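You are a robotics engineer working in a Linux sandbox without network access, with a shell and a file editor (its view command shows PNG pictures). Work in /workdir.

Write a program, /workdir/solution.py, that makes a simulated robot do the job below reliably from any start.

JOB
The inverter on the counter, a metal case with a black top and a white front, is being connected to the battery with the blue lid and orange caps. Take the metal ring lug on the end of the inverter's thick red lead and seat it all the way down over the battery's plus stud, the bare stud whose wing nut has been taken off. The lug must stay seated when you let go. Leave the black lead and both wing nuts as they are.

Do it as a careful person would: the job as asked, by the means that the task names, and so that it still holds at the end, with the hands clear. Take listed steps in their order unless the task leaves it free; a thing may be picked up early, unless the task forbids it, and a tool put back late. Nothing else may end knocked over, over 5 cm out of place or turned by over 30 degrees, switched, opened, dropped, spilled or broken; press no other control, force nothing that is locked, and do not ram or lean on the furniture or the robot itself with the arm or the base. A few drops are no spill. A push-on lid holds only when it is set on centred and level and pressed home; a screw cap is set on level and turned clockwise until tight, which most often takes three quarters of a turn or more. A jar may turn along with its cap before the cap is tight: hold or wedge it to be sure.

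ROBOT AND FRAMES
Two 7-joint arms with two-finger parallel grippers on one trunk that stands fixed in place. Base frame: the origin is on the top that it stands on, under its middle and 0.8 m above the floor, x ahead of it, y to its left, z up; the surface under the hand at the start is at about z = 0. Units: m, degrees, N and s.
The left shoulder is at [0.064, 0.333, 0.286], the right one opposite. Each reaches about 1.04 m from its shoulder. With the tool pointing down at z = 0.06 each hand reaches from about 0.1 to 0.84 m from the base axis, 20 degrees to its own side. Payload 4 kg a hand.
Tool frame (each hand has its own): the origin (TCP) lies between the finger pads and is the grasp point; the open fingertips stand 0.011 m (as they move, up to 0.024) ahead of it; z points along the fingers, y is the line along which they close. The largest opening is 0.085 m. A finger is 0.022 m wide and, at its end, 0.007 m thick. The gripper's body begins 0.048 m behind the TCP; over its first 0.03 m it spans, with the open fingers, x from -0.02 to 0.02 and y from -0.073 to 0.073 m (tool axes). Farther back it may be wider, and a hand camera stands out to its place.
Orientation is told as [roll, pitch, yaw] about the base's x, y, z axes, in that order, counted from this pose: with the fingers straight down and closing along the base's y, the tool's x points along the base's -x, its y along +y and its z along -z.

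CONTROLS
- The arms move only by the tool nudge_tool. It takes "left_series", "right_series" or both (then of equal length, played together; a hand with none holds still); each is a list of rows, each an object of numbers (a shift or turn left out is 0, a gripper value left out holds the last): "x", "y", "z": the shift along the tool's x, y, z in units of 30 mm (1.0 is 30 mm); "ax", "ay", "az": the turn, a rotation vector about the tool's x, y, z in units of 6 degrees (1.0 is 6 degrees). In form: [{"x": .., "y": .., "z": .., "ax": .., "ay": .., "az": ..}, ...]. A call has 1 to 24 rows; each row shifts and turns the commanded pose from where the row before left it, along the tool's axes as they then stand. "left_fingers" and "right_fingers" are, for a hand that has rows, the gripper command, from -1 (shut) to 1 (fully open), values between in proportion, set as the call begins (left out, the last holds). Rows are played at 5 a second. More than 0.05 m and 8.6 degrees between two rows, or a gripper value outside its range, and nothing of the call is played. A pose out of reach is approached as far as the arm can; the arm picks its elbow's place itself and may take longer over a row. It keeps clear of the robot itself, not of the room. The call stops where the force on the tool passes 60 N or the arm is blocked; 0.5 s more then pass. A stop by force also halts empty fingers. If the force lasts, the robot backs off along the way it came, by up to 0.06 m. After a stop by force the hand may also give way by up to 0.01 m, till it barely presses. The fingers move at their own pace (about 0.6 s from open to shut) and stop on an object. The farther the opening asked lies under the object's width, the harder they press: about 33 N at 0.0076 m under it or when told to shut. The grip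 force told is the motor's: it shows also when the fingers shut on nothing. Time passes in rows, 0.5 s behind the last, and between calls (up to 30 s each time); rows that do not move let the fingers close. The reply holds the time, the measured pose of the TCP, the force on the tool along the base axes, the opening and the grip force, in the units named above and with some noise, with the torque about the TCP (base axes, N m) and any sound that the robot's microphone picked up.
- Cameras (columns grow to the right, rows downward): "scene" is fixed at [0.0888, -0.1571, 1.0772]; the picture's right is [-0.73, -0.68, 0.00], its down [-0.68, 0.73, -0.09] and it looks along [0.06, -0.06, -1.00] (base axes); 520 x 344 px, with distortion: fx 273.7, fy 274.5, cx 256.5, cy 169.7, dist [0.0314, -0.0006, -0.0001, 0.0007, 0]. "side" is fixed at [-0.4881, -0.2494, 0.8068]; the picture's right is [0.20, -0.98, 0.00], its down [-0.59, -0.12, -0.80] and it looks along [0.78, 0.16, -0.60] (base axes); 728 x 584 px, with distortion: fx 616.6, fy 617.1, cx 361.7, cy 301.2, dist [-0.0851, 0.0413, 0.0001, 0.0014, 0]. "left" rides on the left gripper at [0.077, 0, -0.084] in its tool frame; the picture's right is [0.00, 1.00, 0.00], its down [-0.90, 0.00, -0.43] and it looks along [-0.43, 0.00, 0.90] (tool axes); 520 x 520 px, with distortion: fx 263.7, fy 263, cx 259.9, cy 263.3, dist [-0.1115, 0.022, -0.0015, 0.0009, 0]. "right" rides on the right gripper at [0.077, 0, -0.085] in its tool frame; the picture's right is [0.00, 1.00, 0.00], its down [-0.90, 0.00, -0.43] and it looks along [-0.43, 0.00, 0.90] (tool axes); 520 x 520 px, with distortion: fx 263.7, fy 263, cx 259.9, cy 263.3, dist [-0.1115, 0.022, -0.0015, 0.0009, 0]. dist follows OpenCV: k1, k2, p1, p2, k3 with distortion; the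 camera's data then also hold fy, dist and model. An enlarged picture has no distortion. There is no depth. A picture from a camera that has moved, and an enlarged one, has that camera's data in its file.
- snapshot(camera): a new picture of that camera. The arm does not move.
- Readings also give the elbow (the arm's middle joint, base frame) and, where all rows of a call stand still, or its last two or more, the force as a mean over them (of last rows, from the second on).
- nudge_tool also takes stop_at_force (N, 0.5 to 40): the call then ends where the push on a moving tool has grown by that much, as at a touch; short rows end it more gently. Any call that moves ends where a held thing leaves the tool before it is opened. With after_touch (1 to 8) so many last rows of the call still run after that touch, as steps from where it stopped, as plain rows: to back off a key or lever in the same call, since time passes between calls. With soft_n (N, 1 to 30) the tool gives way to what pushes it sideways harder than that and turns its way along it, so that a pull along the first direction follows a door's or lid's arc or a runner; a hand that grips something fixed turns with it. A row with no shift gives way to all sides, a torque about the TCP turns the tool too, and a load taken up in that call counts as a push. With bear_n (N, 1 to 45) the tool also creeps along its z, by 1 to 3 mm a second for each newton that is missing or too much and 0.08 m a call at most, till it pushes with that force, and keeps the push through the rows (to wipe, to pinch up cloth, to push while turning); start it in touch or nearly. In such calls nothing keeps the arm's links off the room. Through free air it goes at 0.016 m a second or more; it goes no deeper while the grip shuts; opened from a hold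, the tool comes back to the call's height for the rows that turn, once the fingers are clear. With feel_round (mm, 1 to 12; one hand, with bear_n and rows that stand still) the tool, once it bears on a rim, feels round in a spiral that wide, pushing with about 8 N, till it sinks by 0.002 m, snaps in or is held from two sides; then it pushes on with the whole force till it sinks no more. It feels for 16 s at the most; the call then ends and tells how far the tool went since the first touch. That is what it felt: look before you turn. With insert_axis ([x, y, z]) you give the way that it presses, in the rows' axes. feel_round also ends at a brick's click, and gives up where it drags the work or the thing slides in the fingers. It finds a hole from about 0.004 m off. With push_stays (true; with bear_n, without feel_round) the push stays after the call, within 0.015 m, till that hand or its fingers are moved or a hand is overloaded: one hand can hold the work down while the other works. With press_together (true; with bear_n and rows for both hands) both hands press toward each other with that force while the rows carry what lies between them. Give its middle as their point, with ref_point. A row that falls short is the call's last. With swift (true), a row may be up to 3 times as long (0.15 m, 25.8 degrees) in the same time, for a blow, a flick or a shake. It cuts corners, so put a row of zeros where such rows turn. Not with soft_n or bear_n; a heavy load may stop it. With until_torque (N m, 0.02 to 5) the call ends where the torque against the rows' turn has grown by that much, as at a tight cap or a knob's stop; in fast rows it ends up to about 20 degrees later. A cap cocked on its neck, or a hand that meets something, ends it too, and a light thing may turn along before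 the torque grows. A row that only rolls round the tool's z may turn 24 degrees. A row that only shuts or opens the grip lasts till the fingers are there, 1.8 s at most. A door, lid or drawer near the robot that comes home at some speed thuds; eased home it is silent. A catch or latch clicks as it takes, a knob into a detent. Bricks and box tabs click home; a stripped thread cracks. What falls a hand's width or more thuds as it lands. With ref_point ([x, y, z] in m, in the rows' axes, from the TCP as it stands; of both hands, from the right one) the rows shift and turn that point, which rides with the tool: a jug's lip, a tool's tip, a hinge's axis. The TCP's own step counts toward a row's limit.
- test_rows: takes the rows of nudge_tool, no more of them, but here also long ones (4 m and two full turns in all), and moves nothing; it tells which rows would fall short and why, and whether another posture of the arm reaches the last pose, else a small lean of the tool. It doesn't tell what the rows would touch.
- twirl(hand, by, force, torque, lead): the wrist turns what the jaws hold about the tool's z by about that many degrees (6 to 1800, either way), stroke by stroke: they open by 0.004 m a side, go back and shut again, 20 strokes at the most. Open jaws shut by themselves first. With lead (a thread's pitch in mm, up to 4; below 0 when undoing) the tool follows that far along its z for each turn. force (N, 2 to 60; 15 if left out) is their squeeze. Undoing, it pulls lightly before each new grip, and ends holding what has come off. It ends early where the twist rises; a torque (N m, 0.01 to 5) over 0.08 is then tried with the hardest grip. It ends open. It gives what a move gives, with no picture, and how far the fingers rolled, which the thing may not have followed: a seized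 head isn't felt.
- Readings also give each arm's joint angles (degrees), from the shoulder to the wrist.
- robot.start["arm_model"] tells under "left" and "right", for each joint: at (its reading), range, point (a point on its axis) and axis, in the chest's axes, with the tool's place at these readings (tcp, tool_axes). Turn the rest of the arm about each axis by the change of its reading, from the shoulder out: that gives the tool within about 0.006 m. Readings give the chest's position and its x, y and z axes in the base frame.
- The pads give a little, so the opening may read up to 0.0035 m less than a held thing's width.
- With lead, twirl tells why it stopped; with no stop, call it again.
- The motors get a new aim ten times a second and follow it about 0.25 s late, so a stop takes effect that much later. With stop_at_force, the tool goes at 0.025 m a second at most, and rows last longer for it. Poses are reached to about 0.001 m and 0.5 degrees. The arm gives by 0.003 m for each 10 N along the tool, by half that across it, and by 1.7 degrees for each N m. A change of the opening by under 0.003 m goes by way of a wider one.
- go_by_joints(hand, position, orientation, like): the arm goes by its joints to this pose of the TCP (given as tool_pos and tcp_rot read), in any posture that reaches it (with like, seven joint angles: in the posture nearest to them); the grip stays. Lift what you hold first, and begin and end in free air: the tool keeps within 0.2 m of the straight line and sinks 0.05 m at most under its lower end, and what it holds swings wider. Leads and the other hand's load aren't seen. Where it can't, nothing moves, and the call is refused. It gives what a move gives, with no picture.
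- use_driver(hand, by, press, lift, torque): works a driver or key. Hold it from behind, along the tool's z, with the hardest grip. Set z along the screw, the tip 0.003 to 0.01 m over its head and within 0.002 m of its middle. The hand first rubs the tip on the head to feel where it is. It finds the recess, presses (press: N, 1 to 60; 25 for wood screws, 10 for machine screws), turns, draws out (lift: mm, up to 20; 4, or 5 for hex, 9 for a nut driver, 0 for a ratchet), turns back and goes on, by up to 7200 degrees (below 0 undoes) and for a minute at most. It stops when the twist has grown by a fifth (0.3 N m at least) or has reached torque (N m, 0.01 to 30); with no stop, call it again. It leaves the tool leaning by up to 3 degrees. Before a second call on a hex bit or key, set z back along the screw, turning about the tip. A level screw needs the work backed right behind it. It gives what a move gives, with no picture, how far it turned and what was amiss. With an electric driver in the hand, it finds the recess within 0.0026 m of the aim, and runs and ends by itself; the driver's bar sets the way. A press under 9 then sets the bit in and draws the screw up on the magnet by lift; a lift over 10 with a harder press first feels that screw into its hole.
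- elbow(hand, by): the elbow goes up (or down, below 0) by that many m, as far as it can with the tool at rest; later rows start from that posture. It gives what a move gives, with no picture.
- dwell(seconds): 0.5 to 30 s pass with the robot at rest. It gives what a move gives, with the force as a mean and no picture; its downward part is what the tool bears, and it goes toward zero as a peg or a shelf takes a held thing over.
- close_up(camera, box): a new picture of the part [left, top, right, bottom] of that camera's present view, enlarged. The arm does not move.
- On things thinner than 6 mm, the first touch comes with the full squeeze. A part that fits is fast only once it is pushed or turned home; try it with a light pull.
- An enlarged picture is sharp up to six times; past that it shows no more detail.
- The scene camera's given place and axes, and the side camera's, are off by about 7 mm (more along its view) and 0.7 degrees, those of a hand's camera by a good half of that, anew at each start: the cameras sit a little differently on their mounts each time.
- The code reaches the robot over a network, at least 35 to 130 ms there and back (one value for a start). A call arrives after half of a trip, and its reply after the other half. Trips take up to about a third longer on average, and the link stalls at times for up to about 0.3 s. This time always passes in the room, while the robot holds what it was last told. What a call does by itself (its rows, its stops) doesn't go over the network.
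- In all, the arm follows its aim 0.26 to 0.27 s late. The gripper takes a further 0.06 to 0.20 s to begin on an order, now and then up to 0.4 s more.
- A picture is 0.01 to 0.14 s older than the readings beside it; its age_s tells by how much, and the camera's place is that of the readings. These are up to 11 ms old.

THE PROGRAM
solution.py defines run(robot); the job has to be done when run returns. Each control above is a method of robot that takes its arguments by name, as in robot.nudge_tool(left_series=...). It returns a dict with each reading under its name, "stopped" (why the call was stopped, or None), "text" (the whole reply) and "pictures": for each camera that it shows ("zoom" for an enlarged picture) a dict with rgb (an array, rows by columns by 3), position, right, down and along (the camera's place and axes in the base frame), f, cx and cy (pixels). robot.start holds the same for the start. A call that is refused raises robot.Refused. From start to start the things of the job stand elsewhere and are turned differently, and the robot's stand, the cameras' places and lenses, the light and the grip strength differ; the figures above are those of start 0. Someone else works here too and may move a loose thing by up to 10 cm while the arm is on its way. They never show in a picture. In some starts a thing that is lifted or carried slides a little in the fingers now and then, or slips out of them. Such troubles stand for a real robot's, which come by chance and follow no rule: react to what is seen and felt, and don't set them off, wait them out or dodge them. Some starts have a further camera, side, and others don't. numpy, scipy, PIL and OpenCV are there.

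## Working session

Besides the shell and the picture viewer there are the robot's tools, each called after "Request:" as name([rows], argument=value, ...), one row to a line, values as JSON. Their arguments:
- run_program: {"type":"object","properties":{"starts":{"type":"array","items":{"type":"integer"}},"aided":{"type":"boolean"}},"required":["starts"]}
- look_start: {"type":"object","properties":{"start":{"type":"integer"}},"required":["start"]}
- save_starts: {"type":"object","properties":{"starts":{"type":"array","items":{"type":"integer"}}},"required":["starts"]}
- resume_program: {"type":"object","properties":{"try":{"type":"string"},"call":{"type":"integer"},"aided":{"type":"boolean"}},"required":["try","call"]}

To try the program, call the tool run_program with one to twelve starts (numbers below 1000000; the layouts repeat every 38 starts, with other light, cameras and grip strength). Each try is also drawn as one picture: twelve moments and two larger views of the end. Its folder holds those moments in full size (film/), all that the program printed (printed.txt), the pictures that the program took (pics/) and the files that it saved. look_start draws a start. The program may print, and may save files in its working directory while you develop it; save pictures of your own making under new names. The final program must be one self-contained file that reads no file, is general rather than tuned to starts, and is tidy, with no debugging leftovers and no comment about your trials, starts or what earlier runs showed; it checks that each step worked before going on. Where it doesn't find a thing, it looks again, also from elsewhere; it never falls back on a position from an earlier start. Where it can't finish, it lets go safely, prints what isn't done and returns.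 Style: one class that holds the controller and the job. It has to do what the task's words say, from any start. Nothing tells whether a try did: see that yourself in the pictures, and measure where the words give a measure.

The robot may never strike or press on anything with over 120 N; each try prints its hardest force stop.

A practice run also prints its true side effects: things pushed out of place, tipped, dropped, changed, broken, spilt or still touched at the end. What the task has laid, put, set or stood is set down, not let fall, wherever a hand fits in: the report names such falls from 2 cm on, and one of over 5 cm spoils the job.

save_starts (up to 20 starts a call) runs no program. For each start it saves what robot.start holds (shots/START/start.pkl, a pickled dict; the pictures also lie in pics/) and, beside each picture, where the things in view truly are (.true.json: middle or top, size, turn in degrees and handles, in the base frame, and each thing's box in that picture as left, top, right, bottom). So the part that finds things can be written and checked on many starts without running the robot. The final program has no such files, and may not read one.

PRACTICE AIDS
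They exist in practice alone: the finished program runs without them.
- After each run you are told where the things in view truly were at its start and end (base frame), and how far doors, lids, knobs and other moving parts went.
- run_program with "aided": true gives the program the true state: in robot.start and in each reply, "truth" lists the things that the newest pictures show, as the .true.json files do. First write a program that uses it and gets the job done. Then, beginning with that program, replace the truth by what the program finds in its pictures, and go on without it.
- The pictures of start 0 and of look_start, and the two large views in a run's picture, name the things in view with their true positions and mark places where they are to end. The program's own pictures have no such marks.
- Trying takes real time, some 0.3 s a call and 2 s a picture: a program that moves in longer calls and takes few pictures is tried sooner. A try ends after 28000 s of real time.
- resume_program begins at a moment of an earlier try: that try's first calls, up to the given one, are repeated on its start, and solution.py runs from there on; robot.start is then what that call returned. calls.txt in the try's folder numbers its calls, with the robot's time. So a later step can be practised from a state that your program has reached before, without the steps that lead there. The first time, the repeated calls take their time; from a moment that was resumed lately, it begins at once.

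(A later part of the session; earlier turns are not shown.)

```bash
cd /workdir; sed -n 1,420p dev/main.py
```

```text
"""Seats the ring lug of the inverter's red lead on the battery's plus stud.

A pose is [x, y, z, heading, pitch, roll] in metres and degrees. A hand's heading is the way its
camera stands out and a lug's is the way its ring points; a lug's place is the middle of the ring's
upper face. The battery and the inverter each have a place and a heading only.
"""
import itertools
import re
from types import SimpleNamespace

import cv2
import numpy as np
from scipy.optimize import differential_evolution, least_squares
from scipy.spatial.transform import Rotation

# The robot.
SHOULDER = {"left": np.array([0.06, 0.33, 0.286]), "right": np.array([0.06, -0.33, 0.286])}
OTHER = {"left": "right", "right": "left"}
FINGERS_DOWN = np.diag([1.0, -1.0, -1.0])
FINGERTIP = 0.0235
WRIST = 0.31
HAND_BALLS = np.array(  # x, y, z and radius in the tool frame
    [(x * a, y * b, z, r) for a in (-1, 1) for b in (-1, 1) for x, y, z, r in (
        (0.007, 0.015, 0.019, 0.005), (0.005, 0.020, -0.005, 0.008), (0.009, 0.035, -0.030, 0.011),
        (0.009, 0.045, -0.050, 0.012), (0.009, 0.054, -0.070, 0.012), (0.009, 0.035, -0.090, 0.022))]
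    + [(0.085, 0, -0.098, 0.019), (0.060, 0, -0.110, 0.018), (-0.038, 0, -0.102, 0.025)]
    + [(0.058, y, -0.153, 0.021) for y in (-0.03, 0, 0.03)]
    + [(0, 0, -z, 0.04 if z < 0.2 else 0.048) for z in np.arange(0.11, 0.34, 0.03)])

# The things of the job, each in its own frame.
LID_TOP, CAP_TOP, POST_TOP, STUD_TOP, INVERTER_TOP = 0.203, 0.223, 0.2165, 0.234, 0.149
CAPS = [(u, v) for u in (-0.015, 0.04, 0.095) for v in (-0.042, 0.042)]
PLUS, MINUS = (-0.098, -0.05), (-0.098, 0.05)
BATTERY = SimpleNamespace(half=(0.136, 0.086), middle=0, push_height=0.203, lift=0)
INVERTER = SimpleNamespace(half=(0.136, 0.157), middle=0.029, push_height=0.126, lift=0.4)
TIP_RADIUS = 0.0035
LEAD_EXIT, LEAD_BEND = (0.165, -0.12, 0.04), (0.165, -0.22)
LEAD_LENGTH = 0.435
RING_RADIUS, HOLE_RADIUS, RING_THICKNESS = 0.0095, 0.00475, 0.003
SLEEVE = np.array([-0.0325, 0, 0.0022])
SLEEVE_RADIUS = 0.0052

# Heights of the TCP, the slack wanted in the lead, and how far a thing may be eased to get it.
CARRY, TRAVEL, SURVEY = 0.28, 0.31, 0.42
SLACK, MAX_SHIFT, MAX_TURN = 0.025, 0.044, 20
MAX_PULL, MAX_PUSH = 26, 53
ATTEMPTS = 8


class Setback(Exception):
    """A step did not work; the job is taken up again from what is then seen."""


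class LugJob:
    def __init__(self, robot):
        self.robot = robot
        self.state = robot.start
        self.heading, self.mount, self.mount_error = {}, {}, {}
        for hand in SHOULDER:
            place = np.array(self.state[hand + "_tool_pos"])
            twist = self.state[hand + "_joint angles"][6] * self.state["arm_model"][hand]["axis"][6][2]
            self.heading[hand] = self.azimuth(hand, place) + twist
            axes, camera = self.tool_axes(self.pose(hand)), self.state["pictures"][hand]
            self.mount[hand] = axes.T @ (camera["position"] - place), axes.T @ self.camera_axes(camera)
        self.battery = self.inverter = self.stud = self.hand = None
        self.eased = {"battery": np.zeros(3), "inverter": np.zeros(3)}
        self.trail, self.sounds = [], []
        self.wound, self.sense = 0, 1

    # ---------------------------------------------------------------- geometry

    @staticmethod
    def wrap(angle):
        return (angle + 180) % 360 - 180

    @staticmethod
    def ramp(value, zero, one):
        return np.clip((value - zero) / (one - zero), 0, 1)

    @staticmethod
    def direction(angle):
        return np.array([np.cos(np.radians(angle)), np.sin(np.radians(angle)), 0])

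    @staticmethod
    def bearing(vector):
        return np.degrees(np.arctan2(vector[..., 1], vector[..., 0]))

    @staticmethod
    def axes(pose):
        return Rotation.from_euler("ZYX", np.asarray(pose)[..., 3:], degrees=True).as_matrix()

    def tool_axes(self, pose):
        return self.axes(pose) @ FINGERS_DOWN

    def as_pose(self, place, axes, near):
        """The pose with these axes, its heading taken within half a turn of `near`."""
        heading, pitch, roll = Rotation.from_matrix(axes).as_euler("ZYX", degrees=True)
        return np.array([*place, near + self.wrap(heading - near), pitch, roll])

    def point_on(self, thing, u, v, z=0.0):
        return np.array([thing[0], thing[1], z]) + u * self.direction(thing[2]) + v * self.direction(thing[2] + 90)

    def azimuth(self, hand, place):
        return self.bearing(place[..., :3] - SHOULDER[hand])

    def wrist(self, pose):
        return pose[..., :3] + WRIST * self.axes(pose)[..., 2]

    def ceiling(self, hand, place):
        """How high an upright hand gets over a place."""
        return SHOULDER[hand][2] - WRIST + np.sqrt(max(0.722 ** 2 - np.sum((place - SHOULDER[hand])[:2] ** 2), 0))

    def upright(self, hand, place, z, twist):
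        """Fingers down over a place, the wrist turned by `twist` from the middle of its range."""
        return np.array([place[0], place[1], z, self.azimuth(hand, place) + twist, 0, 0])

    # ---------------------------------------------------------------- moving

    def call(self, control, **arguments):
        """Uses a control, and listens for the ring snapping home or popping off."""
        reply = getattr(self.robot, control)(**arguments)
        self.sounds += re.findall(r"\b(snap|pop)\b", reply["text"])
        return reply

    @property
    def snapped(self):
        return self.sounds[-1:] == ["snap"]

    def pose(self, hand):
        turned = Rotation.from_euler("xyz", self.state[hand + "_tcp_rot"], degrees=True).as_matrix()
        pose = self.as_pose(self.state[hand + "_tool_pos"], turned @ np.diag([-1, -1, 1]), self.heading[hand])
        self.heading[hand] = pose[3]
        return pose

    def rows(self, start, goal, step):
        change = abs(goal - start)
        count = int(max(np.linalg.norm(change[:3]) / step, change[3:].sum() / 7.5)) + 1
        poses = np.linspace(start, goal, count + 1)
        back = self.tool_axes(poses).transpose(0, 2, 1)
        shifts = np.einsum("nij,nj->ni", back[:-1], np.diff(poses[:, :3], axis=0)) / 0.03
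        turns = Rotation.from_matrix(back[:-1] @ self.tool_axes(poses[1:])).as_rotvec(degrees=True) / 6
        return [dict(zip(("x", "y", "z", "ax", "ay", "az"), row)) for row in np.hstack([shifts, turns]).tolist()]

    def play(self, hand, rows, **options):
        """Plays rows and tells whether they were stopped."""
        for first in range(0, len(rows), 22):
            self.state = self.call("nudge_tool", **{hand + "_series": rows[first:first + 22]}, **options)
            self.pose(hand)
            if self.state["stopped"]:
                return True
        return False

    def move(self, hand, goal, step=0.035, within=0.003, **options):
        """A straight move through free air, repeated from the measured pose till it is there."""
        for _ in range(6):
            if self.play(hand, self.rows(self.pose(hand), goal, step) + [{}], **options):
                raise Setback(f"the {hand} hand was stopped: {self.state['stopped']}")
            error = self.pose(hand) - goal
            if np.linalg.norm(error[:3]) < within and abs(error[3:]).max() < 1.5:
                return
        if np.linalg.norm(error[:3]) > 0.01 or abs(error[3:]).max() > 5:
            raise Setback(f"the {hand} hand does not reach its pose")

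    def tow(self, hand, goal, within=0.003):
        """A move with the lug in the hand, which goes on through the lead's tugs unless they last."""
        for _ in range(8):
            stopped = self.play(hand, self.rows(self.pose(hand), goal, 0.005) + [{}], stop_at_force=10)
            if not self.holding(hand):
                raise Setback("the lug slipped out of the fingers")
            if np.linalg.norm(self.state[hand + "_ft_force"]) > MAX_PULL:
                break
            if not stopped:
                return self.move(hand, goal, 0.005, within)
            self.note("tug", [self.pose(hand), self.state[hand + "_ft_force"]], 0)
        raise Setback("the lead holds the lug back")

    def shifted(self, hand, shift):
        return self.pose(hand) + np.r_[shift, 0, 0, 0]

    def feel(self, hand, goal, force, step=0.002):
        """Goes slowly towards the goal and tells whether it met something."""
        return self.play(hand, self.rows(self.pose(hand), goal, step), stop_at_force=force)

    def sink(self, hand, goal, force, step=0.002):
        """Sinks to the goal in short steps that each steer back over it; tells whether it met something."""
        free = self.state[hand + "_ft_force"][2]
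        for _ in range(int((self.pose(hand)[2] - goal[2]) / step) + 3):
            height = self.pose(hand)[2]
            if height < goal[2] + 0.0007:
                break
            if self.feel(hand, np.r_[goal[:2], max(goal[2], height - step), goal[3:]], force, 0.001) \
                    or self.state[hand + "_ft_force"][2] > free + force + 2:
                return True
        return False

    def grip(self, hand, gap):
        self.play(hand, [{}] * 4, **{hand + "_fingers": gap / 0.0425 - 1})

    def holding(self, hand):
        return 0.006 < self.state[hand + "_finger_gap"] < 0.015 and self.state[hand + "_finger_force"] > 5

    def free_hands(self):
        return [hand for hand in SHOULDER if not self.holding(hand)]

    def travel(self, hand, goal):
        """Up out of the work, across and down."""
        start = self.pose(hand)
        if start[2] < TRAVEL - 0.03:
            self.move(hand, self.shifted(hand, [0, 0, TRAVEL - 0.02 - start[2]]))
        if goal[2] < TRAVEL - 0.03:
            self.move(hand, np.r_[goal[:2], TRAVEL - 0.02, goal[3:]])
        self.move(hand, goal)

    def make_room(self, hand, places):
        """Parks the other hand in front of its shoulder, swung aside as far as these places need."""
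        idle = OTHER[hand]
        side = np.sign(SHOULDER[idle][1])

        def room(spot):
            return min(np.linalg.norm(spot[:2] - place[:2]) for place in places)

        pose = self.pose(idle)
        if not self.holding(idle) and (room(pose) < 0.3 or pose[2] < 0.4 or not 0.3 < pose[1] * side < 0.66):
            spots = [SHOULDER[idle] + 0.3 * self.direction(side * angle) for angle in range(0, 106, 15)]
            spot = max(spots, key=lambda spot: min(room(spot), 0.3))
            self.travel(idle, self.upright(idle, spot, SURVEY + 0.02, 0))

    def hover(self, place, z, hand=None):
        """Brings a hand, the best placed one unless told, upright over a place."""
        hand = hand or min(self.free_hands(), key=lambda h: abs(np.linalg.norm((place - SHOULDER[h])[:2]) - 0.3))
        self.make_room(hand, [place])
        offset = (place - SHOULDER[hand]) * [1, 1, 0]
        reach = np.linalg.norm(offset)
        spot = SHOULDER[hand] + offset / reach * np.clip(reach, 0.17, np.sqrt(0.715 ** 2 - (z + 0.024) ** 2))
        away = (spot - SHOULDER[OTHER[hand]]) * [1, 1, 0]
        while np.linalg.norm(away) < 0.22:
            spot = SHOULDER[hand] + self.axes([0, 0, 0, np.sign(SHOULDER[hand][1]), 0, 0]) @ (spot - SHOULDER[hand])
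            away = (spot - SHOULDER[OTHER[hand]]) * [1, 1, 0]
        twist = 0 if reach > 0.25 else 90 * np.sign(self.pose(hand)[3] - self.azimuth(hand, self.pose(hand)))
        self.travel(hand, self.upright(hand, spot, z, twist))
        return hand

    # ---------------------------------------------------------------- pictures

    @staticmethod
    def camera_axes(picture):
        return np.array([picture["right"], picture["down"], picture["along"]], float).T

    def view(self, picture, hand=None):
        """A picture with its camera, corrected for what is known of the mount's error."""
        error = self.mount_error.get(hand, np.zeros(6))
        axes = self.camera_axes(picture)
        u, _, vt = np.linalg.svd(axes)
        return SimpleNamespace(
            rgb=np.float32(picture["rgb"]), on_hand=hand is not None, place=picture["position"] + axes @ error[:3],
            axes=u @ vt @ Rotation.from_rotvec(error[3:], degrees=True).as_matrix(),
            focal=np.array([picture["f"], picture.get("fy", picture["f"])]),
            centre=np.array([picture["cx"], picture["cy"]]), dist=picture.get("dist", np.zeros(5)))

    @staticmethod
    def project(view, points):
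        local = (points - view.place) @ view.axes
        x, y = np.moveaxis(np.clip(local[..., :2] / np.maximum(local[..., 2:], 1e-6), -1.6, 1.6), -1, 0)
        k1, k2, p1, p2, k3 = view.dist
        r2 = x * x + y * y
        radial = 1 + r2 * (k1 + r2 * (k2 + r2 * k3))
        bent = [x * radial + 2 * p1 * x * y + p2 * (r2 + 2 * x * x), y * radial + p1 * (r2 + 2 * y * y) + 2 * p2 * x * y]
        return np.stack(bent, -1) * view.focal + view.centre

    def sample(self, view, image, points):
        """What an image of this view holds at a two-dimensional array of points."""
        return cv2.remap(image, np.float32(self.project(view, points)), None, cv2.INTER_LINEAR,
                         borderMode=cv2.BORDER_REPLICATE)

    def in_sight(self, view, points):
        pixels, local = self.project(view, points), (points - view.place) @ view.axes
        inside = ((pixels >= 0) & (pixels <= np.array(view.rgb.shape[1::-1]) - 1)).all(-1)
        return inside & (local[..., 1] < 0.14 * local[..., 2]) if view.on_hand else inside

    def look(self, hand, target=None, radius=None):
        """A picture from a hand: the whole view, or enlarged to this radius round a target."""
        if target is None:
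            return self.view(self.call("snapshot", camera=hand)["pictures"][hand], hand)
        pose, (offset, turn) = self.pose(hand), self.mount[hand]
        camera = self.view(self.robot.start["pictures"][hand])
        camera.place, camera.axes = pose[:3] + self.tool_axes(pose) @ offset, self.tool_axes(pose) @ turn
        size = np.array(camera.rgb.shape[1::-1])
        half = np.clip(camera.focal[0] * radius / ((target - camera.place) @ camera.axes[:, 2]), 40, size.min() / 2)
        middle = np.clip(self.project(camera, target), half, size - half)
        box = np.r_[middle - half, middle + half].astype(int).tolist()
        return self.view(self.call("close_up", camera=hand, box=box)["pictures"]["zoom"], hand)

    @staticmethod
    def grid(half, cell):
        return np.meshgrid(*(np.arange(-round(h / cell), round(h / cell) + 1) * cell for h in np.broadcast_to(half, 2)))

    def colours(self, rgb, level):
        r, g, b = np.moveaxis(rgb + 4, -1, 0)
        red, warm, hue = (r - g) / (r + g), (r - b) / (r + b), (g - b) / np.maximum(r - b, 1)
        neutral, bright = self.ramp(abs(red), 0.14, 0.06) * self.ramp(abs(warm), 0.25, 0.15), (r + g + b) / 3 / level
        return dict(blue=self.ramp(-warm, 0.06, 0.18) * self.ramp(b / g, 1.08, 1.2),
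                    orange=self.ramp(warm, 0.14, 0.28) * self.ramp(hue, 0.18, 0.3) * self.ramp(hue, 0.8, 0.65),
                    brass=self.ramp(warm, 0.15, 0.3) * self.ramp(hue, 0.4, 0.55),
                    dark=neutral * self.ramp(bright, 1.6, 1.2), white=neutral * self.ramp(bright, 1.4, 1.9))

    def match(self, views, pattern, size, centre, half, cell, headings):
        """The best place and heading, and its score, of a pattern of colours in a level plane."""
        x, y = self.grid(np.add(half, size), cell)
        plane = np.stack([x, y, 0 * x], -1) + centre
        seen = [self.in_sight(view, plane) for view in views]
        colours = [self.colours(self.sample(view, view.rgb, plane), np.median(view.rgb.mean(2))) for view in views]
        maps = {name: np.float32(sum(c[name] * s for c, s in zip(colours, seen)) / np.maximum(sum(seen), 1))
                for name in colours[0]}
        x, y = self.grid(size, cell)
        found = []
        for heading in headings:
            cos, sin, _ = self.direction(heading)
            scores = sum(cv2.matchTemplate(maps[name], np.float32(weights), cv2.TM_CCORR)
                         for name, weights in pattern(cos * x + sin * y, cos * y - sin * x).items())
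            _, score, _, (column, row) = cv2.minMaxLoc(scores)
            found.append((np.r_[plane[row + len(x) // 2, column + len(x) // 2, :2], heading], score))
        return max(found, key=lambda f: f[1])

    @staticmethod
    def battery_pattern(u, v):
        caps = np.min([np.hypot(u - a, v - b) for a, b in CAPS], 0) < 0.0165
        lid = (abs(u) < 0.13) & (abs(v) < 0.085) & ~caps
        rim = (abs(u) < 0.15) & (abs(v) < 0.105) & ~lid & ~caps
        caps, lid, rim = (part / part.sum() for part in (caps, lid, rim))
        return dict(blue=0.5 * lid - 0.25 * rim, orange=0.5 * (caps - lid))

    @staticmethod
    def inverter_pattern(u, v):
        case = (abs(u) < 0.136) & (abs(v) < 0.157)
        rim = (abs(u) < 0.166) & (abs(v) < 0.187) & ~case
        top, front, rim = (part / part.sum() for part in (case & (u > -0.107), case & (u <= -0.107), rim))
        return dict(dark=0.7 * (top - rim) - 0.2 * front, white=0.3 * (front - top) - 0.2 * rim)

    @staticmethod
    def fit(score, start, spread, rounds=70):
        """The pose within `spread` of `start` that scores best, and its score."""
        bounds = np.stack([np.subtract(start, spread), np.add(start, spread)], 1)
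        best = differential_evolution(lambda poses: -score(poses.T), bounds, x0=start, popsize=25, maxiter=rounds,
                                      tol=0, seed=0, polish=False, vectorized=True, updating="deferred")
        return best.x, -best.fun

    def placed(self, poses, points):
        return poses[:, None, :3] + np.einsum("nij,pj->npi", self.axes(poses), points)

    def lug_likeness(self, view, poses):
        """How well each pose shows a red sleeve that ends in a bare neck and ring, from 0 to 1."""
        if not hasattr(view, "features"):
            r, g, _ = np.moveaxis(view.rgb + 6, -1, 0)
            view.features = np.float32(np.dstack([(r - g) / np.median(r), (r - g) / (r + g), np.log(g)]))
        along, turn = np.linspace(-0.044, -0.021, 6), np.radians(np.linspace(-135, 135, 10))
        circle = np.stack([np.cos(turn), np.sin(turn), 0 * turn], 1)
        parts = [[(u, v, SLEEVE[2]) for u in along for v in (-0.003, 0.003)],
                 [(u, 0.0085, SLEEVE[2]) for u in along], [(u, -0.0085, SLEEVE[2]) for u in along],
                 [(u, v, 0) for u in (-0.008, -0.0115, -0.015) for v in (-0.0025, 0.0025)],
                 0.0071 * circle, 0.0025 * circle[::2], 0.0125 * circle]
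        values = self.sample(view, view.features, self.placed(poses, np.vstack(parts)))
        sleeve, left, right, neck, ring, hole, outside = (
            part.mean(1).T for part in np.split(values, np.cumsum([len(p) for p in parts[:-1]]), axis=1))
        scale = np.maximum(sleeve[0], 0.3)
        ridge, end = (sleeve[0] - np.maximum(left[0], right[0])) / scale, (sleeve[0] - neck[0]) / scale
        bare, shine = np.minimum(hole[1], outside[1]) - ring[1], ring[2] - np.maximum(hole[2], outside[2])

        def soft(value, scale):
            return np.tanh(np.maximum(value, 0) / scale)

        return soft(ridge, 0.4) * soft(end - 0.2, 0.5) * soft(sleeve[0] - 0.25, 0.5) * (
            0.25 + 0.35 * soft(bare, 0.1) + 0.4 * soft(shine, 0.4))

    @staticmethod
    def circle(count):
        turn = (np.arange(count) + 0.5) * 2 * np.pi / count
        return np.stack([np.cos(turn), np.sin(turn), 0 * turn], 1)

    def edge_step(self, view, poses, edge, normal, probes):
        """The step in colour across each point of an edge, from 0 to 1."""
        steps = []
        for probe in probes:
            inner, outer = (self.sample(view, view.rgb, self.placed(poses, edge + side * probe * normal))
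                            for side in (-1, 1))
            steps.append(np.linalg.norm(inner - outer, axis=2))
        return np.mean([step / (step + 25) for step in steps], 0)

    def mottle(self, view, poses, points):
        """How unevenly a face is coloured, from 0 to 1."""
        face = self.sample(view, view.rgb, self.placed(poses, points))
        spread = np.linalg.norm(face - face.mean(1, keepdims=True), axis=2)
        return (spread / (spread + 60)).mean(1)

    def ring_outline(self, view, poses, probes, width=1.0):
        """How well the picture's edges follow the ring's, from 0 to 1, over this width of it."""
        circle = self.circle(36)
        outer = circle[(circle[:, 0] > -0.75) & (2 * RING_RADIUS * abs(circle[:, 1]) < width)]
        edge, normal = np.vstack([HOLE_RADIUS * circle, RING_RADIUS * outer]), np.vstack([-circle, outer])
        upper, lower = (self.edge_step(view, poses, edge - [0, 0, z], normal, probes) for z in (0, RING_THICKNESS))
        sight = np.einsum("nij,ni->nj", self.axes(poses), view.place - poses[:, :3])
        wall = self.ramp(RING_THICKNESS * (sight @ normal.T) / abs(sight[:, 2:]), min(probes), 2 * min(probes))
        return (upper + 0.5 * (lower - 0.3) * wall).mean(1) - 0.5 * self.mottle(view, poses, edge - 0.001 * normal)

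    def stud_outline(self, view, places):
        """How well each place shows the stud's round tip on its brass shank, from 0 to 1."""
        poses, circle = np.c_[places, np.tile([STUD_TOP, 0, 0, 0], (len(places), 1))], self.circle(30)
        tip = self.edge_step(view, poses, TIP_RADIUS * circle, circle, (0.00015, 0.0004, 0.0008)).mean(1)
        shank = self.placed(poses, np.vstack([0.003 * circle[::3] - [0, 0, z] for z in (0.005, 0.012)]))
        brass = self.colours(self.sample(view, view.rgb, shank), 1)["brass"].mean(1)
        return (tip - 0.7 * self.mottle(view, poses, 0.75 * TIP_RADIUS * circle)) * self.ramp(brass, -0.1, 0.25)

    # ---------------------------------------------------------------- finding the things

    def locate(self, name, pattern, size, z, known=None):
        """Finds a large thing in the wide views, then measures it from straight above."""
        views = None if known is not None else [
            self.view(self.call("snapshot", camera="scene")["pictures"]["scene"]), *map(self.look, SHOULDER)]
        for spot in ([0.35, -0.15, 0], [0.35, 0.15, 0], [0.3, -0.45, 0], [0.3, 0.3, 0], [0.5, 0, 0]):
            if views:
                known, _ = self.match(views, pattern, size, [0.55, 0, z], (0.45, 0.8), 0.008, range(0, 360, 6))
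```

```bash
cd /workdir; sed -n 420,800p dev/main.py
```

```text
                known, _ = self.match(views, pattern, size, [0.55, 0, z], (0.45, 0.8), 0.008, range(0, 360, 6))
            hand = self.hover(np.r_[known[:2], z], SURVEY)
            above = [self.look(hand)]
            known, _ = self.match(above, pattern, size, [*known[:2], z], 0.12, 0.005, range(0, 360, 4))
            known, score = self.match(above, pattern, size, [*known[:2], z], 0.012, 0.0015,
                                      known[2] + np.arange(-5, 5, 0.5))
            self.note(name, known, score)
            if score > 0.45:
                return known
            views = (views or []) + [self.look(self.hover(np.array(spot), SURVEY))]
        raise Setback(f"the {name} was not found")

    def find_battery(self):
        self.battery = self.locate("battery", self.battery_pattern, 0.19, CAP_TOP - 0.008, self.battery)
        self.stud = self.point_on(self.battery, *PLUS, STUD_TOP)

    def find_inverter(self):
        self.inverter = self.locate("inverter", self.inverter_pattern, 0.26, INVERTER_TOP, self.inverter)

    def spot_stud(self, view, near, half, needed=False):
        """The middle of the stud's tip, or None if no stud shows there."""
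        places = np.stack(self.grid(half, 0.0006), -1).reshape(-1, 2) + near[:2]
        place = places[self.stud_outline(view, places).argmax()]
        place, score = self.fit(lambda places: self.stud_outline(view, places), place, 0.001, 20)
        self.note("stud", place, score)
        if score < 0.35 and needed:
            raise Setback("the plus stud is not where it was")
        return np.r_[place, STUD_TOP] if score > 0.35 else None

    def calibrate(self, hand):
        """Looks at the stud from all round, which tells its place and how the camera sits."""
        self.make_room(hand, [self.stud])
        self.grip(hand, 0.06)
        if hand in self.mount_error:
            self.hover(self.stud, TRAVEL - 0.02, hand)
            self.stud = self.spot_stud(self.look(hand, self.stud, 0.03), self.stud, 0.018, True)
            return
        sightings = []
        for twist, z, back in ((-110, 0.29, 0.02), (-110, 0.38, 0), (0, 0.29, 0.06), (0, 0.29, 0),
                               (110, 0.38, 0), (110, 0.29, 0.02)):
            pose = self.upright(hand, self.stud, min(z, self.ceiling(hand, self.stud)), twist)
            pose[:3] -= back * self.direction(pose[3])
            if self.strain(hand, pose[None])[0] < 1:
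                self.travel(hand, pose)
                view = self.look(hand, self.stud, 0.03)
                tip = self.spot_stud(view, self.stud, 0.018)
                if tip is not None:
                    sightings.append((view.place, view.axes, (tip - view.place) @ view.axes))
        if len(sightings) < 4:
            raise Setback("the plus stud was not seen from enough sides")

        def misfit(unknown):
            turn, misses = Rotation.from_rotvec(unknown[3:6], degrees=True), []
            for place, axes, ray in sightings:
                origin, way = place + axes @ unknown[:3], axes @ turn.apply(ray)
                misses += list((origin + way * (STUD_TOP - origin[2]) / way[2])[:2] - unknown[6:])
            return np.r_[np.array(misses) / 0.00015, unknown[:3] / 0.003, unknown[3:6] / 0.3]

        best = least_squares(misfit, np.r_[np.zeros(6), self.stud[:2]], x_scale=[0.003] * 3 + [0.3] * 3 + [0.003] * 2)
        self.note("mount", best.x, best.fun)
        if abs(best.fun[:-6]).max() > 6:
            raise Setback("the views of the plus stud disagree")
        self.mount_error[hand], self.stud = best.x[:6], np.r_[best.x[6:], STUD_TOP]

    def lug_candidates(self, view, z):
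        """Poses at this height that look like the lug, the likeliest first."""
        x, y = self.grid(0.25, 0.002)
        plane = np.stack([x, y, 0 * x], -1) + [*view.place[:2], z + SLEEVE[2]]
        red = self.sample(view, view.rgb[..., 0] - view.rgb[..., 1], plane)
        ridge = cv2.morphologyEx(red, cv2.MORPH_TOPHAT, cv2.getStructuringElement(cv2.MORPH_ELLIPSE, (11, 11)))
        ridge *= self.in_sight(view, plane) & (self.lead_needed(plane) < LEAD_LENGTH + 0.06)
        sleeves = plane.reshape(-1, 3)[np.argsort(-ridge, axis=None)[:1500]]
        poses = [np.c_[sleeves - self.axes([0, 0, 0, heading, 0, 0]) @ SLEEVE, np.tile([heading, 0, 0], (len(sleeves), 1))]
                 for heading in range(0, 360, 10)]
        scores = np.concatenate([self.lug_likeness(view, batch) for batch in poses])
        poses, found = np.vstack(poses), []
        while scores.max() > 0.15 and len(found) < 3:
            found.append((poses[scores.argmax()], scores.max()))
            scores[np.linalg.norm(poses[:, :3] - found[-1][0][:3], axis=1) < 0.025] = 0
        return found

    def fit_lug(self, views, start, spread):
        def score(poses):
            return np.mean([self.lug_likeness(view, poses) + self.ring_outline(view, poses, [0.0007])
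                            for view in views], 0) / 2 - 0.02 * ((poses[:, 4:] / 15) ** 2).sum(1)

        return self.fit(score, start, spread)

    def find_lug(self):
        """Searches the counter beside the inverter, then farther off and on top of the things."""
        side = np.sign((self.battery[:2] - self.inverter[:2]) @ self.direction(self.inverter[2] + 90)[:2])
        spots = [self.point_on(self.inverter, u, side * v) for u, v in (
            (-0.16, 0.24), (0.02, 0.25), (-0.18, 0.12), (-0.14, 0.36), (0.16, 0.28))]
        spots += [self.point_on(self.battery, 0, 0), self.point_on(self.inverter, 0, side * 0.08)]
        tried, best = [], (0, None, None)
        for spot in spots:
            hand = self.hover(spot, TRAVEL + 0.03)
            self.grip(hand, 0.085)
            wide = self.look(hand)
            found = [(pose, score) for z in (0.003, INVERTER_TOP + 0.003, LID_TOP + 0.008)
                     for pose, score in self.lug_candidates(wide, z) if abs(self.floor(pose[:3]) - z) < 0.03]
            self.note("candidates", found, 0)
            for pose, _ in sorted(found, key=lambda f: -f[1])[:2]:
                if best[0] < 0.42 and all(np.linalg.norm(pose[:3] - other[:3]) > 0.02 for other in tried):
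                    lug, score = self.inspect(pose)
                    self.note("lug", lug, score)
                    best = max(best, (score, lug, wide), key=lambda sighting: sighting[0])
                    tried.append(pose)
            if best[0] >= 0.42:
                break
        score, lug, wide = best
        if score < 0.33:
            raise Setback("the red lug was not found")
        self.wound = self.winding(wide, lug)
        self.note("wound", self.wound, 0)
        return lug

    def winding(self, view, lug):
        """How far the lead has curled from the straight way to the lug, found by following it back."""
        red, bends = view.rgb[..., 0] - view.rgb[..., 1], np.arange(-60, 61, 10)
        ends, scores = np.r_[lug[:3] + 1.4 * self.axes(lug) @ SLEEVE, lug[3], 0, 0][None], np.zeros(1)
        for _ in range(12):
            ends = (ends[:, None] + np.outer(bends, [0, 0, 0, 1, 0, 0])).reshape(-1, 6)
            ends[:, :3] -= 0.01 * self.axes(ends)[..., 0]
            left, middle, right = self.sample(view, red, self.placed(ends, np.outer([1, 0, -1], [0, 0.009, 0]))).T
            scores = (scores[:, None] - (bends / 80) ** 2).ravel() + np.tanh((middle - np.maximum(left, right)) / 25)
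            best = np.argsort(-scores)[:300]
            ends, scores = ends[best], scores[best]
        behind, straight = (self.bearing(self.lead_way(pose[:3])) for pose in (ends[0], lug))
        return lug[3] - ends[0, 3] + self.wrap(ends[0, 3] - behind) + self.wrap(behind - straight)

    def inspect(self, guess, hand=None):
        """Measures a likely lug in two enlarged pictures taken side by side."""
        middle = guess[:3] + self.axes(guess) @ SLEEVE / 2
        hand = self.hover(middle, max(TRAVEL, guess[2] + 0.14), hand)
        above, views = self.pose(hand), []
        for side in (-1, 1):
            self.move(hand, above + np.r_[side * 0.035 * self.direction(above[3] + 90), 0, 0, 0])
            views.append(self.look(hand, middle, 0.07))
        lug, _ = self.fit(lambda poses: np.mean([self.lug_likeness(view, poses) for view in views], 0),
                          guess + [0, 0, 0.008, 0, 0, 0], [0.015, 0.015, 0.016, 25, 1, 1])
        return self.fit_lug(views, lug, [0.003, 0.003, 0.008, 10, 25, 25])

    # ---------------------------------------------------------------- planning

    def obstacles(self):
        """Upright blocks with rounded corners: place and heading, half sizes, rounding and top."""
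        def block(thing, u, v, *rest):
            return (np.r_[self.point_on(thing, u, v)[:2], thing[2]], *rest)

        return [block(self.inverter, -0.004, 0, (0.14, 0.157), 0, INVERTER_TOP + 0.003),
                block(self.inverter, 0.165, -0.08, (0.03, 0.04), 0, 0.115),
                block(self.battery, 0, 0, (0.136, 0.086), 0, LID_TOP),
                block(self.battery, 0.04, 0, (0.055, 0.042), 0.0165, CAP_TOP),
                block(self.battery, *MINUS, (0, 0), 0.02, 0.24),
                (np.zeros(3), (0, 0), 0.058, 0.045), (np.array([0.005, 0, 0]), (0.06, 0.026), 0, 0.11),
                (np.array([-0.015, 0, 0]), (0, 0), 0.02, 0.2)] + [
                    (shoulder * [1, 1, 0], (0, 0), 0.056, 0.36) for shoulder in SHOULDER.values()]

    def floor(self, place):
        """The height of what a thing at this place lies on."""
        return max([top for top, gap in self.gaps(place) if gap < 0.003], default=0)

    def gaps(self, points):
        for thing, half, rounding, top in self.obstacles():
            local = (points - self.point_on(thing, 0, 0)) @ self.axes([0, 0, 0, thing[2], 0, 0])
            yield top, np.linalg.norm(np.maximum(abs(local[..., :2]) - half, 0), axis=-1) - rounding

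    def clearance(self, poses):
        """How far the hand keeps from the room at each pose; its fingertips may rest on a top."""
        balls = self.placed(poses, HAND_BALLS[:, :3] @ FINGERS_DOWN)
        lift = np.where(HAND_BALLS[:, 2] > 0, 0.02, 0)
        gaps = [np.hypot(np.maximum(gap, 0), np.maximum(balls[..., 2] + lift - top, 0))
                for top, gap in self.gaps(balls)]
        return (np.min(gaps, 0) - HAND_BALLS[:, 3]).min(1)

    def strain(self, hand, poses):
        """How near each pose is to the ends of the arm's and the wrist's range; 1 is at an end."""
        wrist = self.wrist(poses)
        stretch, twist = np.linalg.norm(wrist - SHOULDER[hand], axis=1), poses[:, 3] - self.azimuth(hand, wrist)
        return np.max([0 * twist, (0.3 - stretch) / 0.05, (stretch - 0.68) / 0.05, (abs(twist) - 130) / 68], 0)

    def lead_needed(self, places):
        return np.linalg.norm(places - self.point_on(self.inverter, *LEAD_EXIT), axis=-1)

    def lead_way(self, place):
        return (place - self.point_on(self.inverter, *LEAD_EXIT)) * [1, 1, 0]

    def relative(self, pose, lug):
        """The lug's pose as seen from a hand's."""
        return self.as_pose((lug[:3] - pose[:3]) @ self.axes(pose), self.axes(pose).T @ self.axes(lug), 0)

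    def holding_pose(self, lug, hold, near):
        """The hand's pose that puts the held lug at the pose `lug`; `hold` is the lug in the hand."""
        axes = self.axes(lug) @ self.axes(hold).T
        return self.as_pose(lug[:3] - axes @ hold[:3], axes, near)

    def way_up(self, hand, grasp):
        """Poses from a grasp up to where the lead hangs slack, by a detour if it is tight there; or None."""
        asides = np.vstack([np.zeros(3)] + [radius * self.circle(8) for radius in (0.025, 0.05, 0.1)])
        ways = np.array([(*aside[:2], rise, drop) for aside in asides for rise in (0, 0.09) for drop in (0, 0.05, 0.1)])
        free = grasp + [0, 0, 0.03, 0, 0, 0]
        vias = free + np.c_[ways[:, :3], 0 * ways[:, :3]]
        tops = vias.copy()
        tops[:, 2] = np.maximum(CARRY - ways[:, 3], vias[:, 2])
        for _ in range(12):
            taut = self.lead_needed(tops[:, :3] - [0, 0, 0.02]) > LEAD_LENGTH - 0.105
            tops[taut, :2] += 0.08 * (self.point_on(self.inverter, *LEAD_BEND)[:2] - tops[taut, :2])
        poses = np.vstack([*np.linspace(free, vias, 5)[1:], *np.linspace(vias, tops, 8)[1:]])
        gaps = self.clearance(poses).reshape(-1, len(vias)).min(0)
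        possible = (gaps > 0.004) & (self.strain(hand, poses).reshape(-1, len(vias)).max(0) < 0.95) & (
            self.lead_needed(vias[:, :3]) < max(self.lead_needed(free[:3]) + 0.008, LEAD_LENGTH - 0.08))
        costs = self.tightness(gaps) + 20 * np.hypot(*ways[:, :2].T) + ways[:, 2:] @ [5, 30] + 100 * ~possible
        best = costs.argmin()
        return [grasp, free, vias[best], tops[best]] if possible[best] else None

    def way_over(self, top, shape, turn, goal):
        """Poses on from there: out of a loop, over to where the lead is still slack, and to just short of the goal."""
        heading, way = shape.heading + turn, self.lead_way(goal)
        ring = goal + [0, 0, 0.012] - (0.05 if goal is self.stud else SLEEVE[0]) * self.direction(heading)
        short = self.holding_pose(np.r_[ring, heading, 0, 0], shape.hold, top[3] + turn)
        slack = np.r_[short[:2] - way[:2] * max(0, 1 - 0.33 / np.linalg.norm(way)), CARRY, short[3:]]
        return [top + [0, 0, 0, 0.6 * turn * (abs(turn) > 200), 0, 0], slack, short]

    @staticmethod
    def along(route):
        return np.vstack([np.linspace(a, b, 7) for a, b in zip(route, route[1:])])

    def tightness(self, gap):
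        return 4 * self.ramp(gap, 0.022, 0.004) ** 2

    def holds(self, lug):
        """Poses of the hand on the lug's sleeve that keep clear of the room: the best of each kind, the plainest first."""
        flip, skew, pitch, roll, ahead = np.array(list(itertools.product(
            (0, 180), range(-60, 61, 5), range(-39, 40, 3), range(-15, 16, 3), (0, 0.009)))).T
        places = lug[:3] + (SLEEVE + np.outer(ahead, [1, 0, 0])) @ self.axes(lug).T
        grasps = np.c_[places, lug[3] + skew + flip, pitch, roll]
        axes = self.axes(grasps)
        slope, lean, level = axes[:, 2].T
        forward = np.clip(0.00025 * pitch, -0.006, 0.006)
        depth = FINGERTIP - (SLEEVE_RADIUS - 0.011 * abs(slope) - 0.012 * abs(lean) - forward * slope) / level
        grasps[:, :3] -= np.einsum("nij,nj->ni", axes, np.c_[forward, 0 * depth, -depth])
        costs = (skew / 25) ** 2 + (pitch / 17) ** 2 + (roll / 5) ** 2 + 200 * ahead \
            + flip / 180 * (2 + np.maximum(pitch, 0) / 6)
        gaps, kinds = self.clearance(grasps), {}
        for i in np.argsort(costs + self.tightness(gaps)):
            if gaps[i] > 0.004:
                kinds.setdefault((flip[i], round(skew[i] / 15), round(pitch[i] / 9)), i)
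        shapes = []
        for i in sorted(kinds.values(), key=lambda i: costs[i]):
            held = np.r_[places[i], lug[3] + skew[i], 0, 0]
            held[:3] -= self.axes(held) @ (SLEEVE + [ahead[i], 0, 0])
            shapes.append(SimpleNamespace(cost=costs[i], grasp=grasps[i], hold=self.relative(grasps[i], held),
                                          heading=held[3], skew=skew[i], ahead=ahead[i]))
        return shapes

    def first_side(self, heading):
        """Which way the threaded lug is turned first if it does not hold: away from the battery, next time back."""
        return self.sense * np.sign(self.wrap(self.battery[2] + 45 - heading))

    def pusher(self):
        return min(SHOULDER, key=lambda hand: np.linalg.norm(SHOULDER[hand][:2] - self.inverter[:2]))

    def turns(self, hand, shape, top, goal, wound):
        """The turns that bring a lifted lug to the goal with its lead running easily, with their costs and ways."""
        spare = max(LEAD_LENGTH - self.lead_needed(goal - [0, 0, 0.015]), 0)
        bends = [bend for bend in range(-60, 61, 15) if abs(bend) < 16 + 800 * spare]
        natural = np.clip(wound / 4, bends[0] / 2, bends[-1] / 4)
        for bend, loop in itertools.product(bends, (0, -360, 360)):
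            turn = bend + loop - wound - shape.skew
            if abs(turn) < 330:
                route = self.way_over(top, shape, turn, goal)
                strain = self.strain(hand, self.along([top, *route])).max()
                if strain < 1:
                    leant, swivelled = self.strain(hand, route[-1] + np.array(
                        [[0, 0, 0, 0, 10, 0], [0, 0, 0, self.first_side(shape.heading + turn) * (80 - bend), 0, 0]]))
                    yield (((bend - natural) / 40) ** 2 + abs(loop) / 30 + max(strain, leant) ** 2
                           + 4 * self.ramp(swivelled, 0.9, 1.8) * (abs(wound) > 45)), turn, route

    def grasps(self, lug, hands, goal):
        """Ways to pick the lug up and bring it to the goal, the easiest first."""
        straight, run = self.bearing(self.lead_way(lug[:3])), self.bearing(self.lead_way(goal))
        wound = self.wound + self.wrap(lug[3] - straight - self.wound) + self.wrap(straight - run)
        hands = [hand for hand in hands if goal is not self.stud or self.ceiling(hand, goal) > 0.33]
        plans = []
        for shape, hand, way in itertools.product(self.holds(lug), hands, (0, -360)):
            if len(plans) > 15 and shape.cost > min(plan.cost for plan in plans):
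                break
            start, centred = shape.grasp.copy(), self.azimuth(hand, self.wrist(shape.grasp))
            start[3] = centred + (start[3] - centred) % 360 + way
            lift = self.strain(hand, start[None])[0] < 1 and self.way_up(hand, start)
            options = list(self.turns(hand, shape, lift[-1], goal, wound)) if lift else []
            if options:
                cost, turn, route = min(options, key=lambda option: option[0])
                gap = self.clearance(self.along(lift + route)).min()
                cost += shape.cost + self.tightness(gap) + 5 * (hand == self.pusher() and self.leeway("inverter") > 0)
                if gap > 0.004:
                    plans.append(SimpleNamespace(**{**vars(shape), "cost": cost, "grasp": start}, hand=hand, turn=turn,
                                                 route=lift + route, gap=gap))
        return sorted(plans, key=lambda plan: plan.cost)

    def cramped(self, lug):
        """Tells whether the lug is much easier to move out to the open counter than straight to the stud."""
        def cost(goal):
            return min([plan.cost for plan in self.grasps(lug, SHOULDER, goal)], default=np.inf)

        direct = cost(self.stud)
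        return direct > 8 and not self.on_stud(lug) and cost(self.open_spot()) + 5 < direct

    def open_spot(self):
        """The place beside the inverter where a hand has most room."""
        spots = np.array([self.point_on(self.inverter, u, -0.225, RING_THICKNESS) for u in np.arange(-0.17, 0.06, 0.01)])
        room = [gap for _, gap in self.gaps(spots)]
        room += [np.linalg.norm((spots - shoulder)[:, :2], axis=1) - 0.18 for shoulder in SHOULDER.values()]
        return spots[np.argmax(np.min(room, 0).round(3))]

    def can_follow(self, hand, poses):
        """Asks the robot whether the hand could pass through these poses."""
        poses, rows = [self.pose(hand), *poses], []
        for start, goal in zip(poses, poses[1:]):
            parts = np.linspace(start, goal, int(abs(goal - start)[3] / 60) + 2)
            for a, b in zip(parts, parts[1:]):
                back = self.tool_axes(a).T
                turn = Rotation.from_matrix(back @ self.tool_axes(b)).as_rotvec(degrees=True) / 6
                rows.append(dict(zip(("x", "y", "z", "ax", "ay", "az"), [*(back @ (b - a)[:3] / 0.03).tolist(), *turn.tolist()])))
        reply = self.call("test_rows", **{hand + "_series": rows})
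        if reply.get(hand + " hand would fall short"): self.note("test", reply["text"], 0)
        return not reply.get(hand + " hand would fall short")

    # ---------------------------------------------------------------- the job

    def plan_grasp(self, lug, spot=None):
        """Chooses a hand, measures the lug with that hand's camera and picks a grasp that the arm can follow."""
        for hand in dict.fromkeys(plan.hand for plan in self.grasps(lug, SHOULDER, self.stud if spot is None else spot)):
            if self.ceiling(hand, self.stud) > 0.33:
                self.calibrate(hand)
            goal = self.stud if spot is None else spot
            lug, score = self.inspect(lug, hand)
            self.note("lug", lug, score)
            if score < 0.3:
                raise Setback("the lug is no longer where it was")
            self.make_room(hand, [lug, goal, (lug[:3] + goal) / 2])
            for plan in self.grasps(lug, [hand], goal)[:20]:
                if self.can_follow(hand, plan.route[3:0:-1] + plan.route):
                    self.note("plan", vars(plan), 0)
                    return plan, lug
        raise Setback("there is no room to grasp the lug")

    def pick_up(self, plan, lug):
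        """Grasps the lug by its sleeve, moving up towards the ring where the lead is in the way."""
        hand = plan.hand
        self.travel(hand, plan.route[3])
        self.grip(hand, (0.022 if hand in self.mount_error else 0.03) + 0.025 * np.tan(np.radians(abs(plan.skew))))
        for pose in plan.route[2:0:-1]:
            self.move(hand, pose + [0, 0, 0.03, 0, 0, 0], stop_at_force=12)
        view = self.look(hand, lug[:3] + self.axes(lug) @ SLEEVE / 2, 0.045)
        seen, _ = self.fit(lambda poses: self.lug_likeness(view, poses), lug, [0.012, 0.012, 0.0002, 15, 1, 1])
        seen, score = self.fit_lug([view], seen, [0.003, 0.003, 0.0005, 8, 8, 15])
        self.note("close lug", seen, score)
        if score < 0.28:
            raise Setback("the lug is no longer where it was")
        sleeve = seen[:3] + self.axes(seen) @ SLEEVE
        plan.grasp[:2] += (sleeve - lug[:3] - self.axes(lug) @ SLEEVE)[:2]
        for ahead in np.arange(0, 0.012 - plan.ahead, 0.0055):
            grasp = plan.grasp + np.r_[ahead * self.direction(seen[3]), 0, 0, 0]
            self.move(hand, grasp + [0, 0, 0.05, 0, 0, 0], within=0.001)
            self.sink(hand, grasp + [0, 0, 0.008, 0, 0, 0], 3, 0.014)
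            if self.pose(hand)[2] < grasp[2] + 0.011 and self.feel(hand, grasp - [0, 0, 0.007, 0, 0, 0], 4):
                self.play(hand, self.rows(self.pose(hand), self.shifted(hand, [0, 0, 0.0005]), 1))
            self.note("landed", [ahead, self.pose(hand) - grasp], 0)
            if self.pose(hand)[2] < grasp[2] + 0.0015:
                break
        if self.pose(hand)[2] > grasp[2] + 0.005:
            raise Setback("the fingers do not get down beside the lug's sleeve")
        self.grip(hand, 0)
        self.note("grasped", [self.pose(hand), self.state[hand + "_finger_gap"], self.state[hand + "_finger_force"]], 0)
        if not self.holding(hand):
            raise Setback("the fingers did not close on the lug's sleeve")
        plan.grasp = self.pose(hand)
        plan.route[1] = plan.grasp + [0, 0, 0.03, 0, 0, 0]
        self.trail = [plan.grasp]
```

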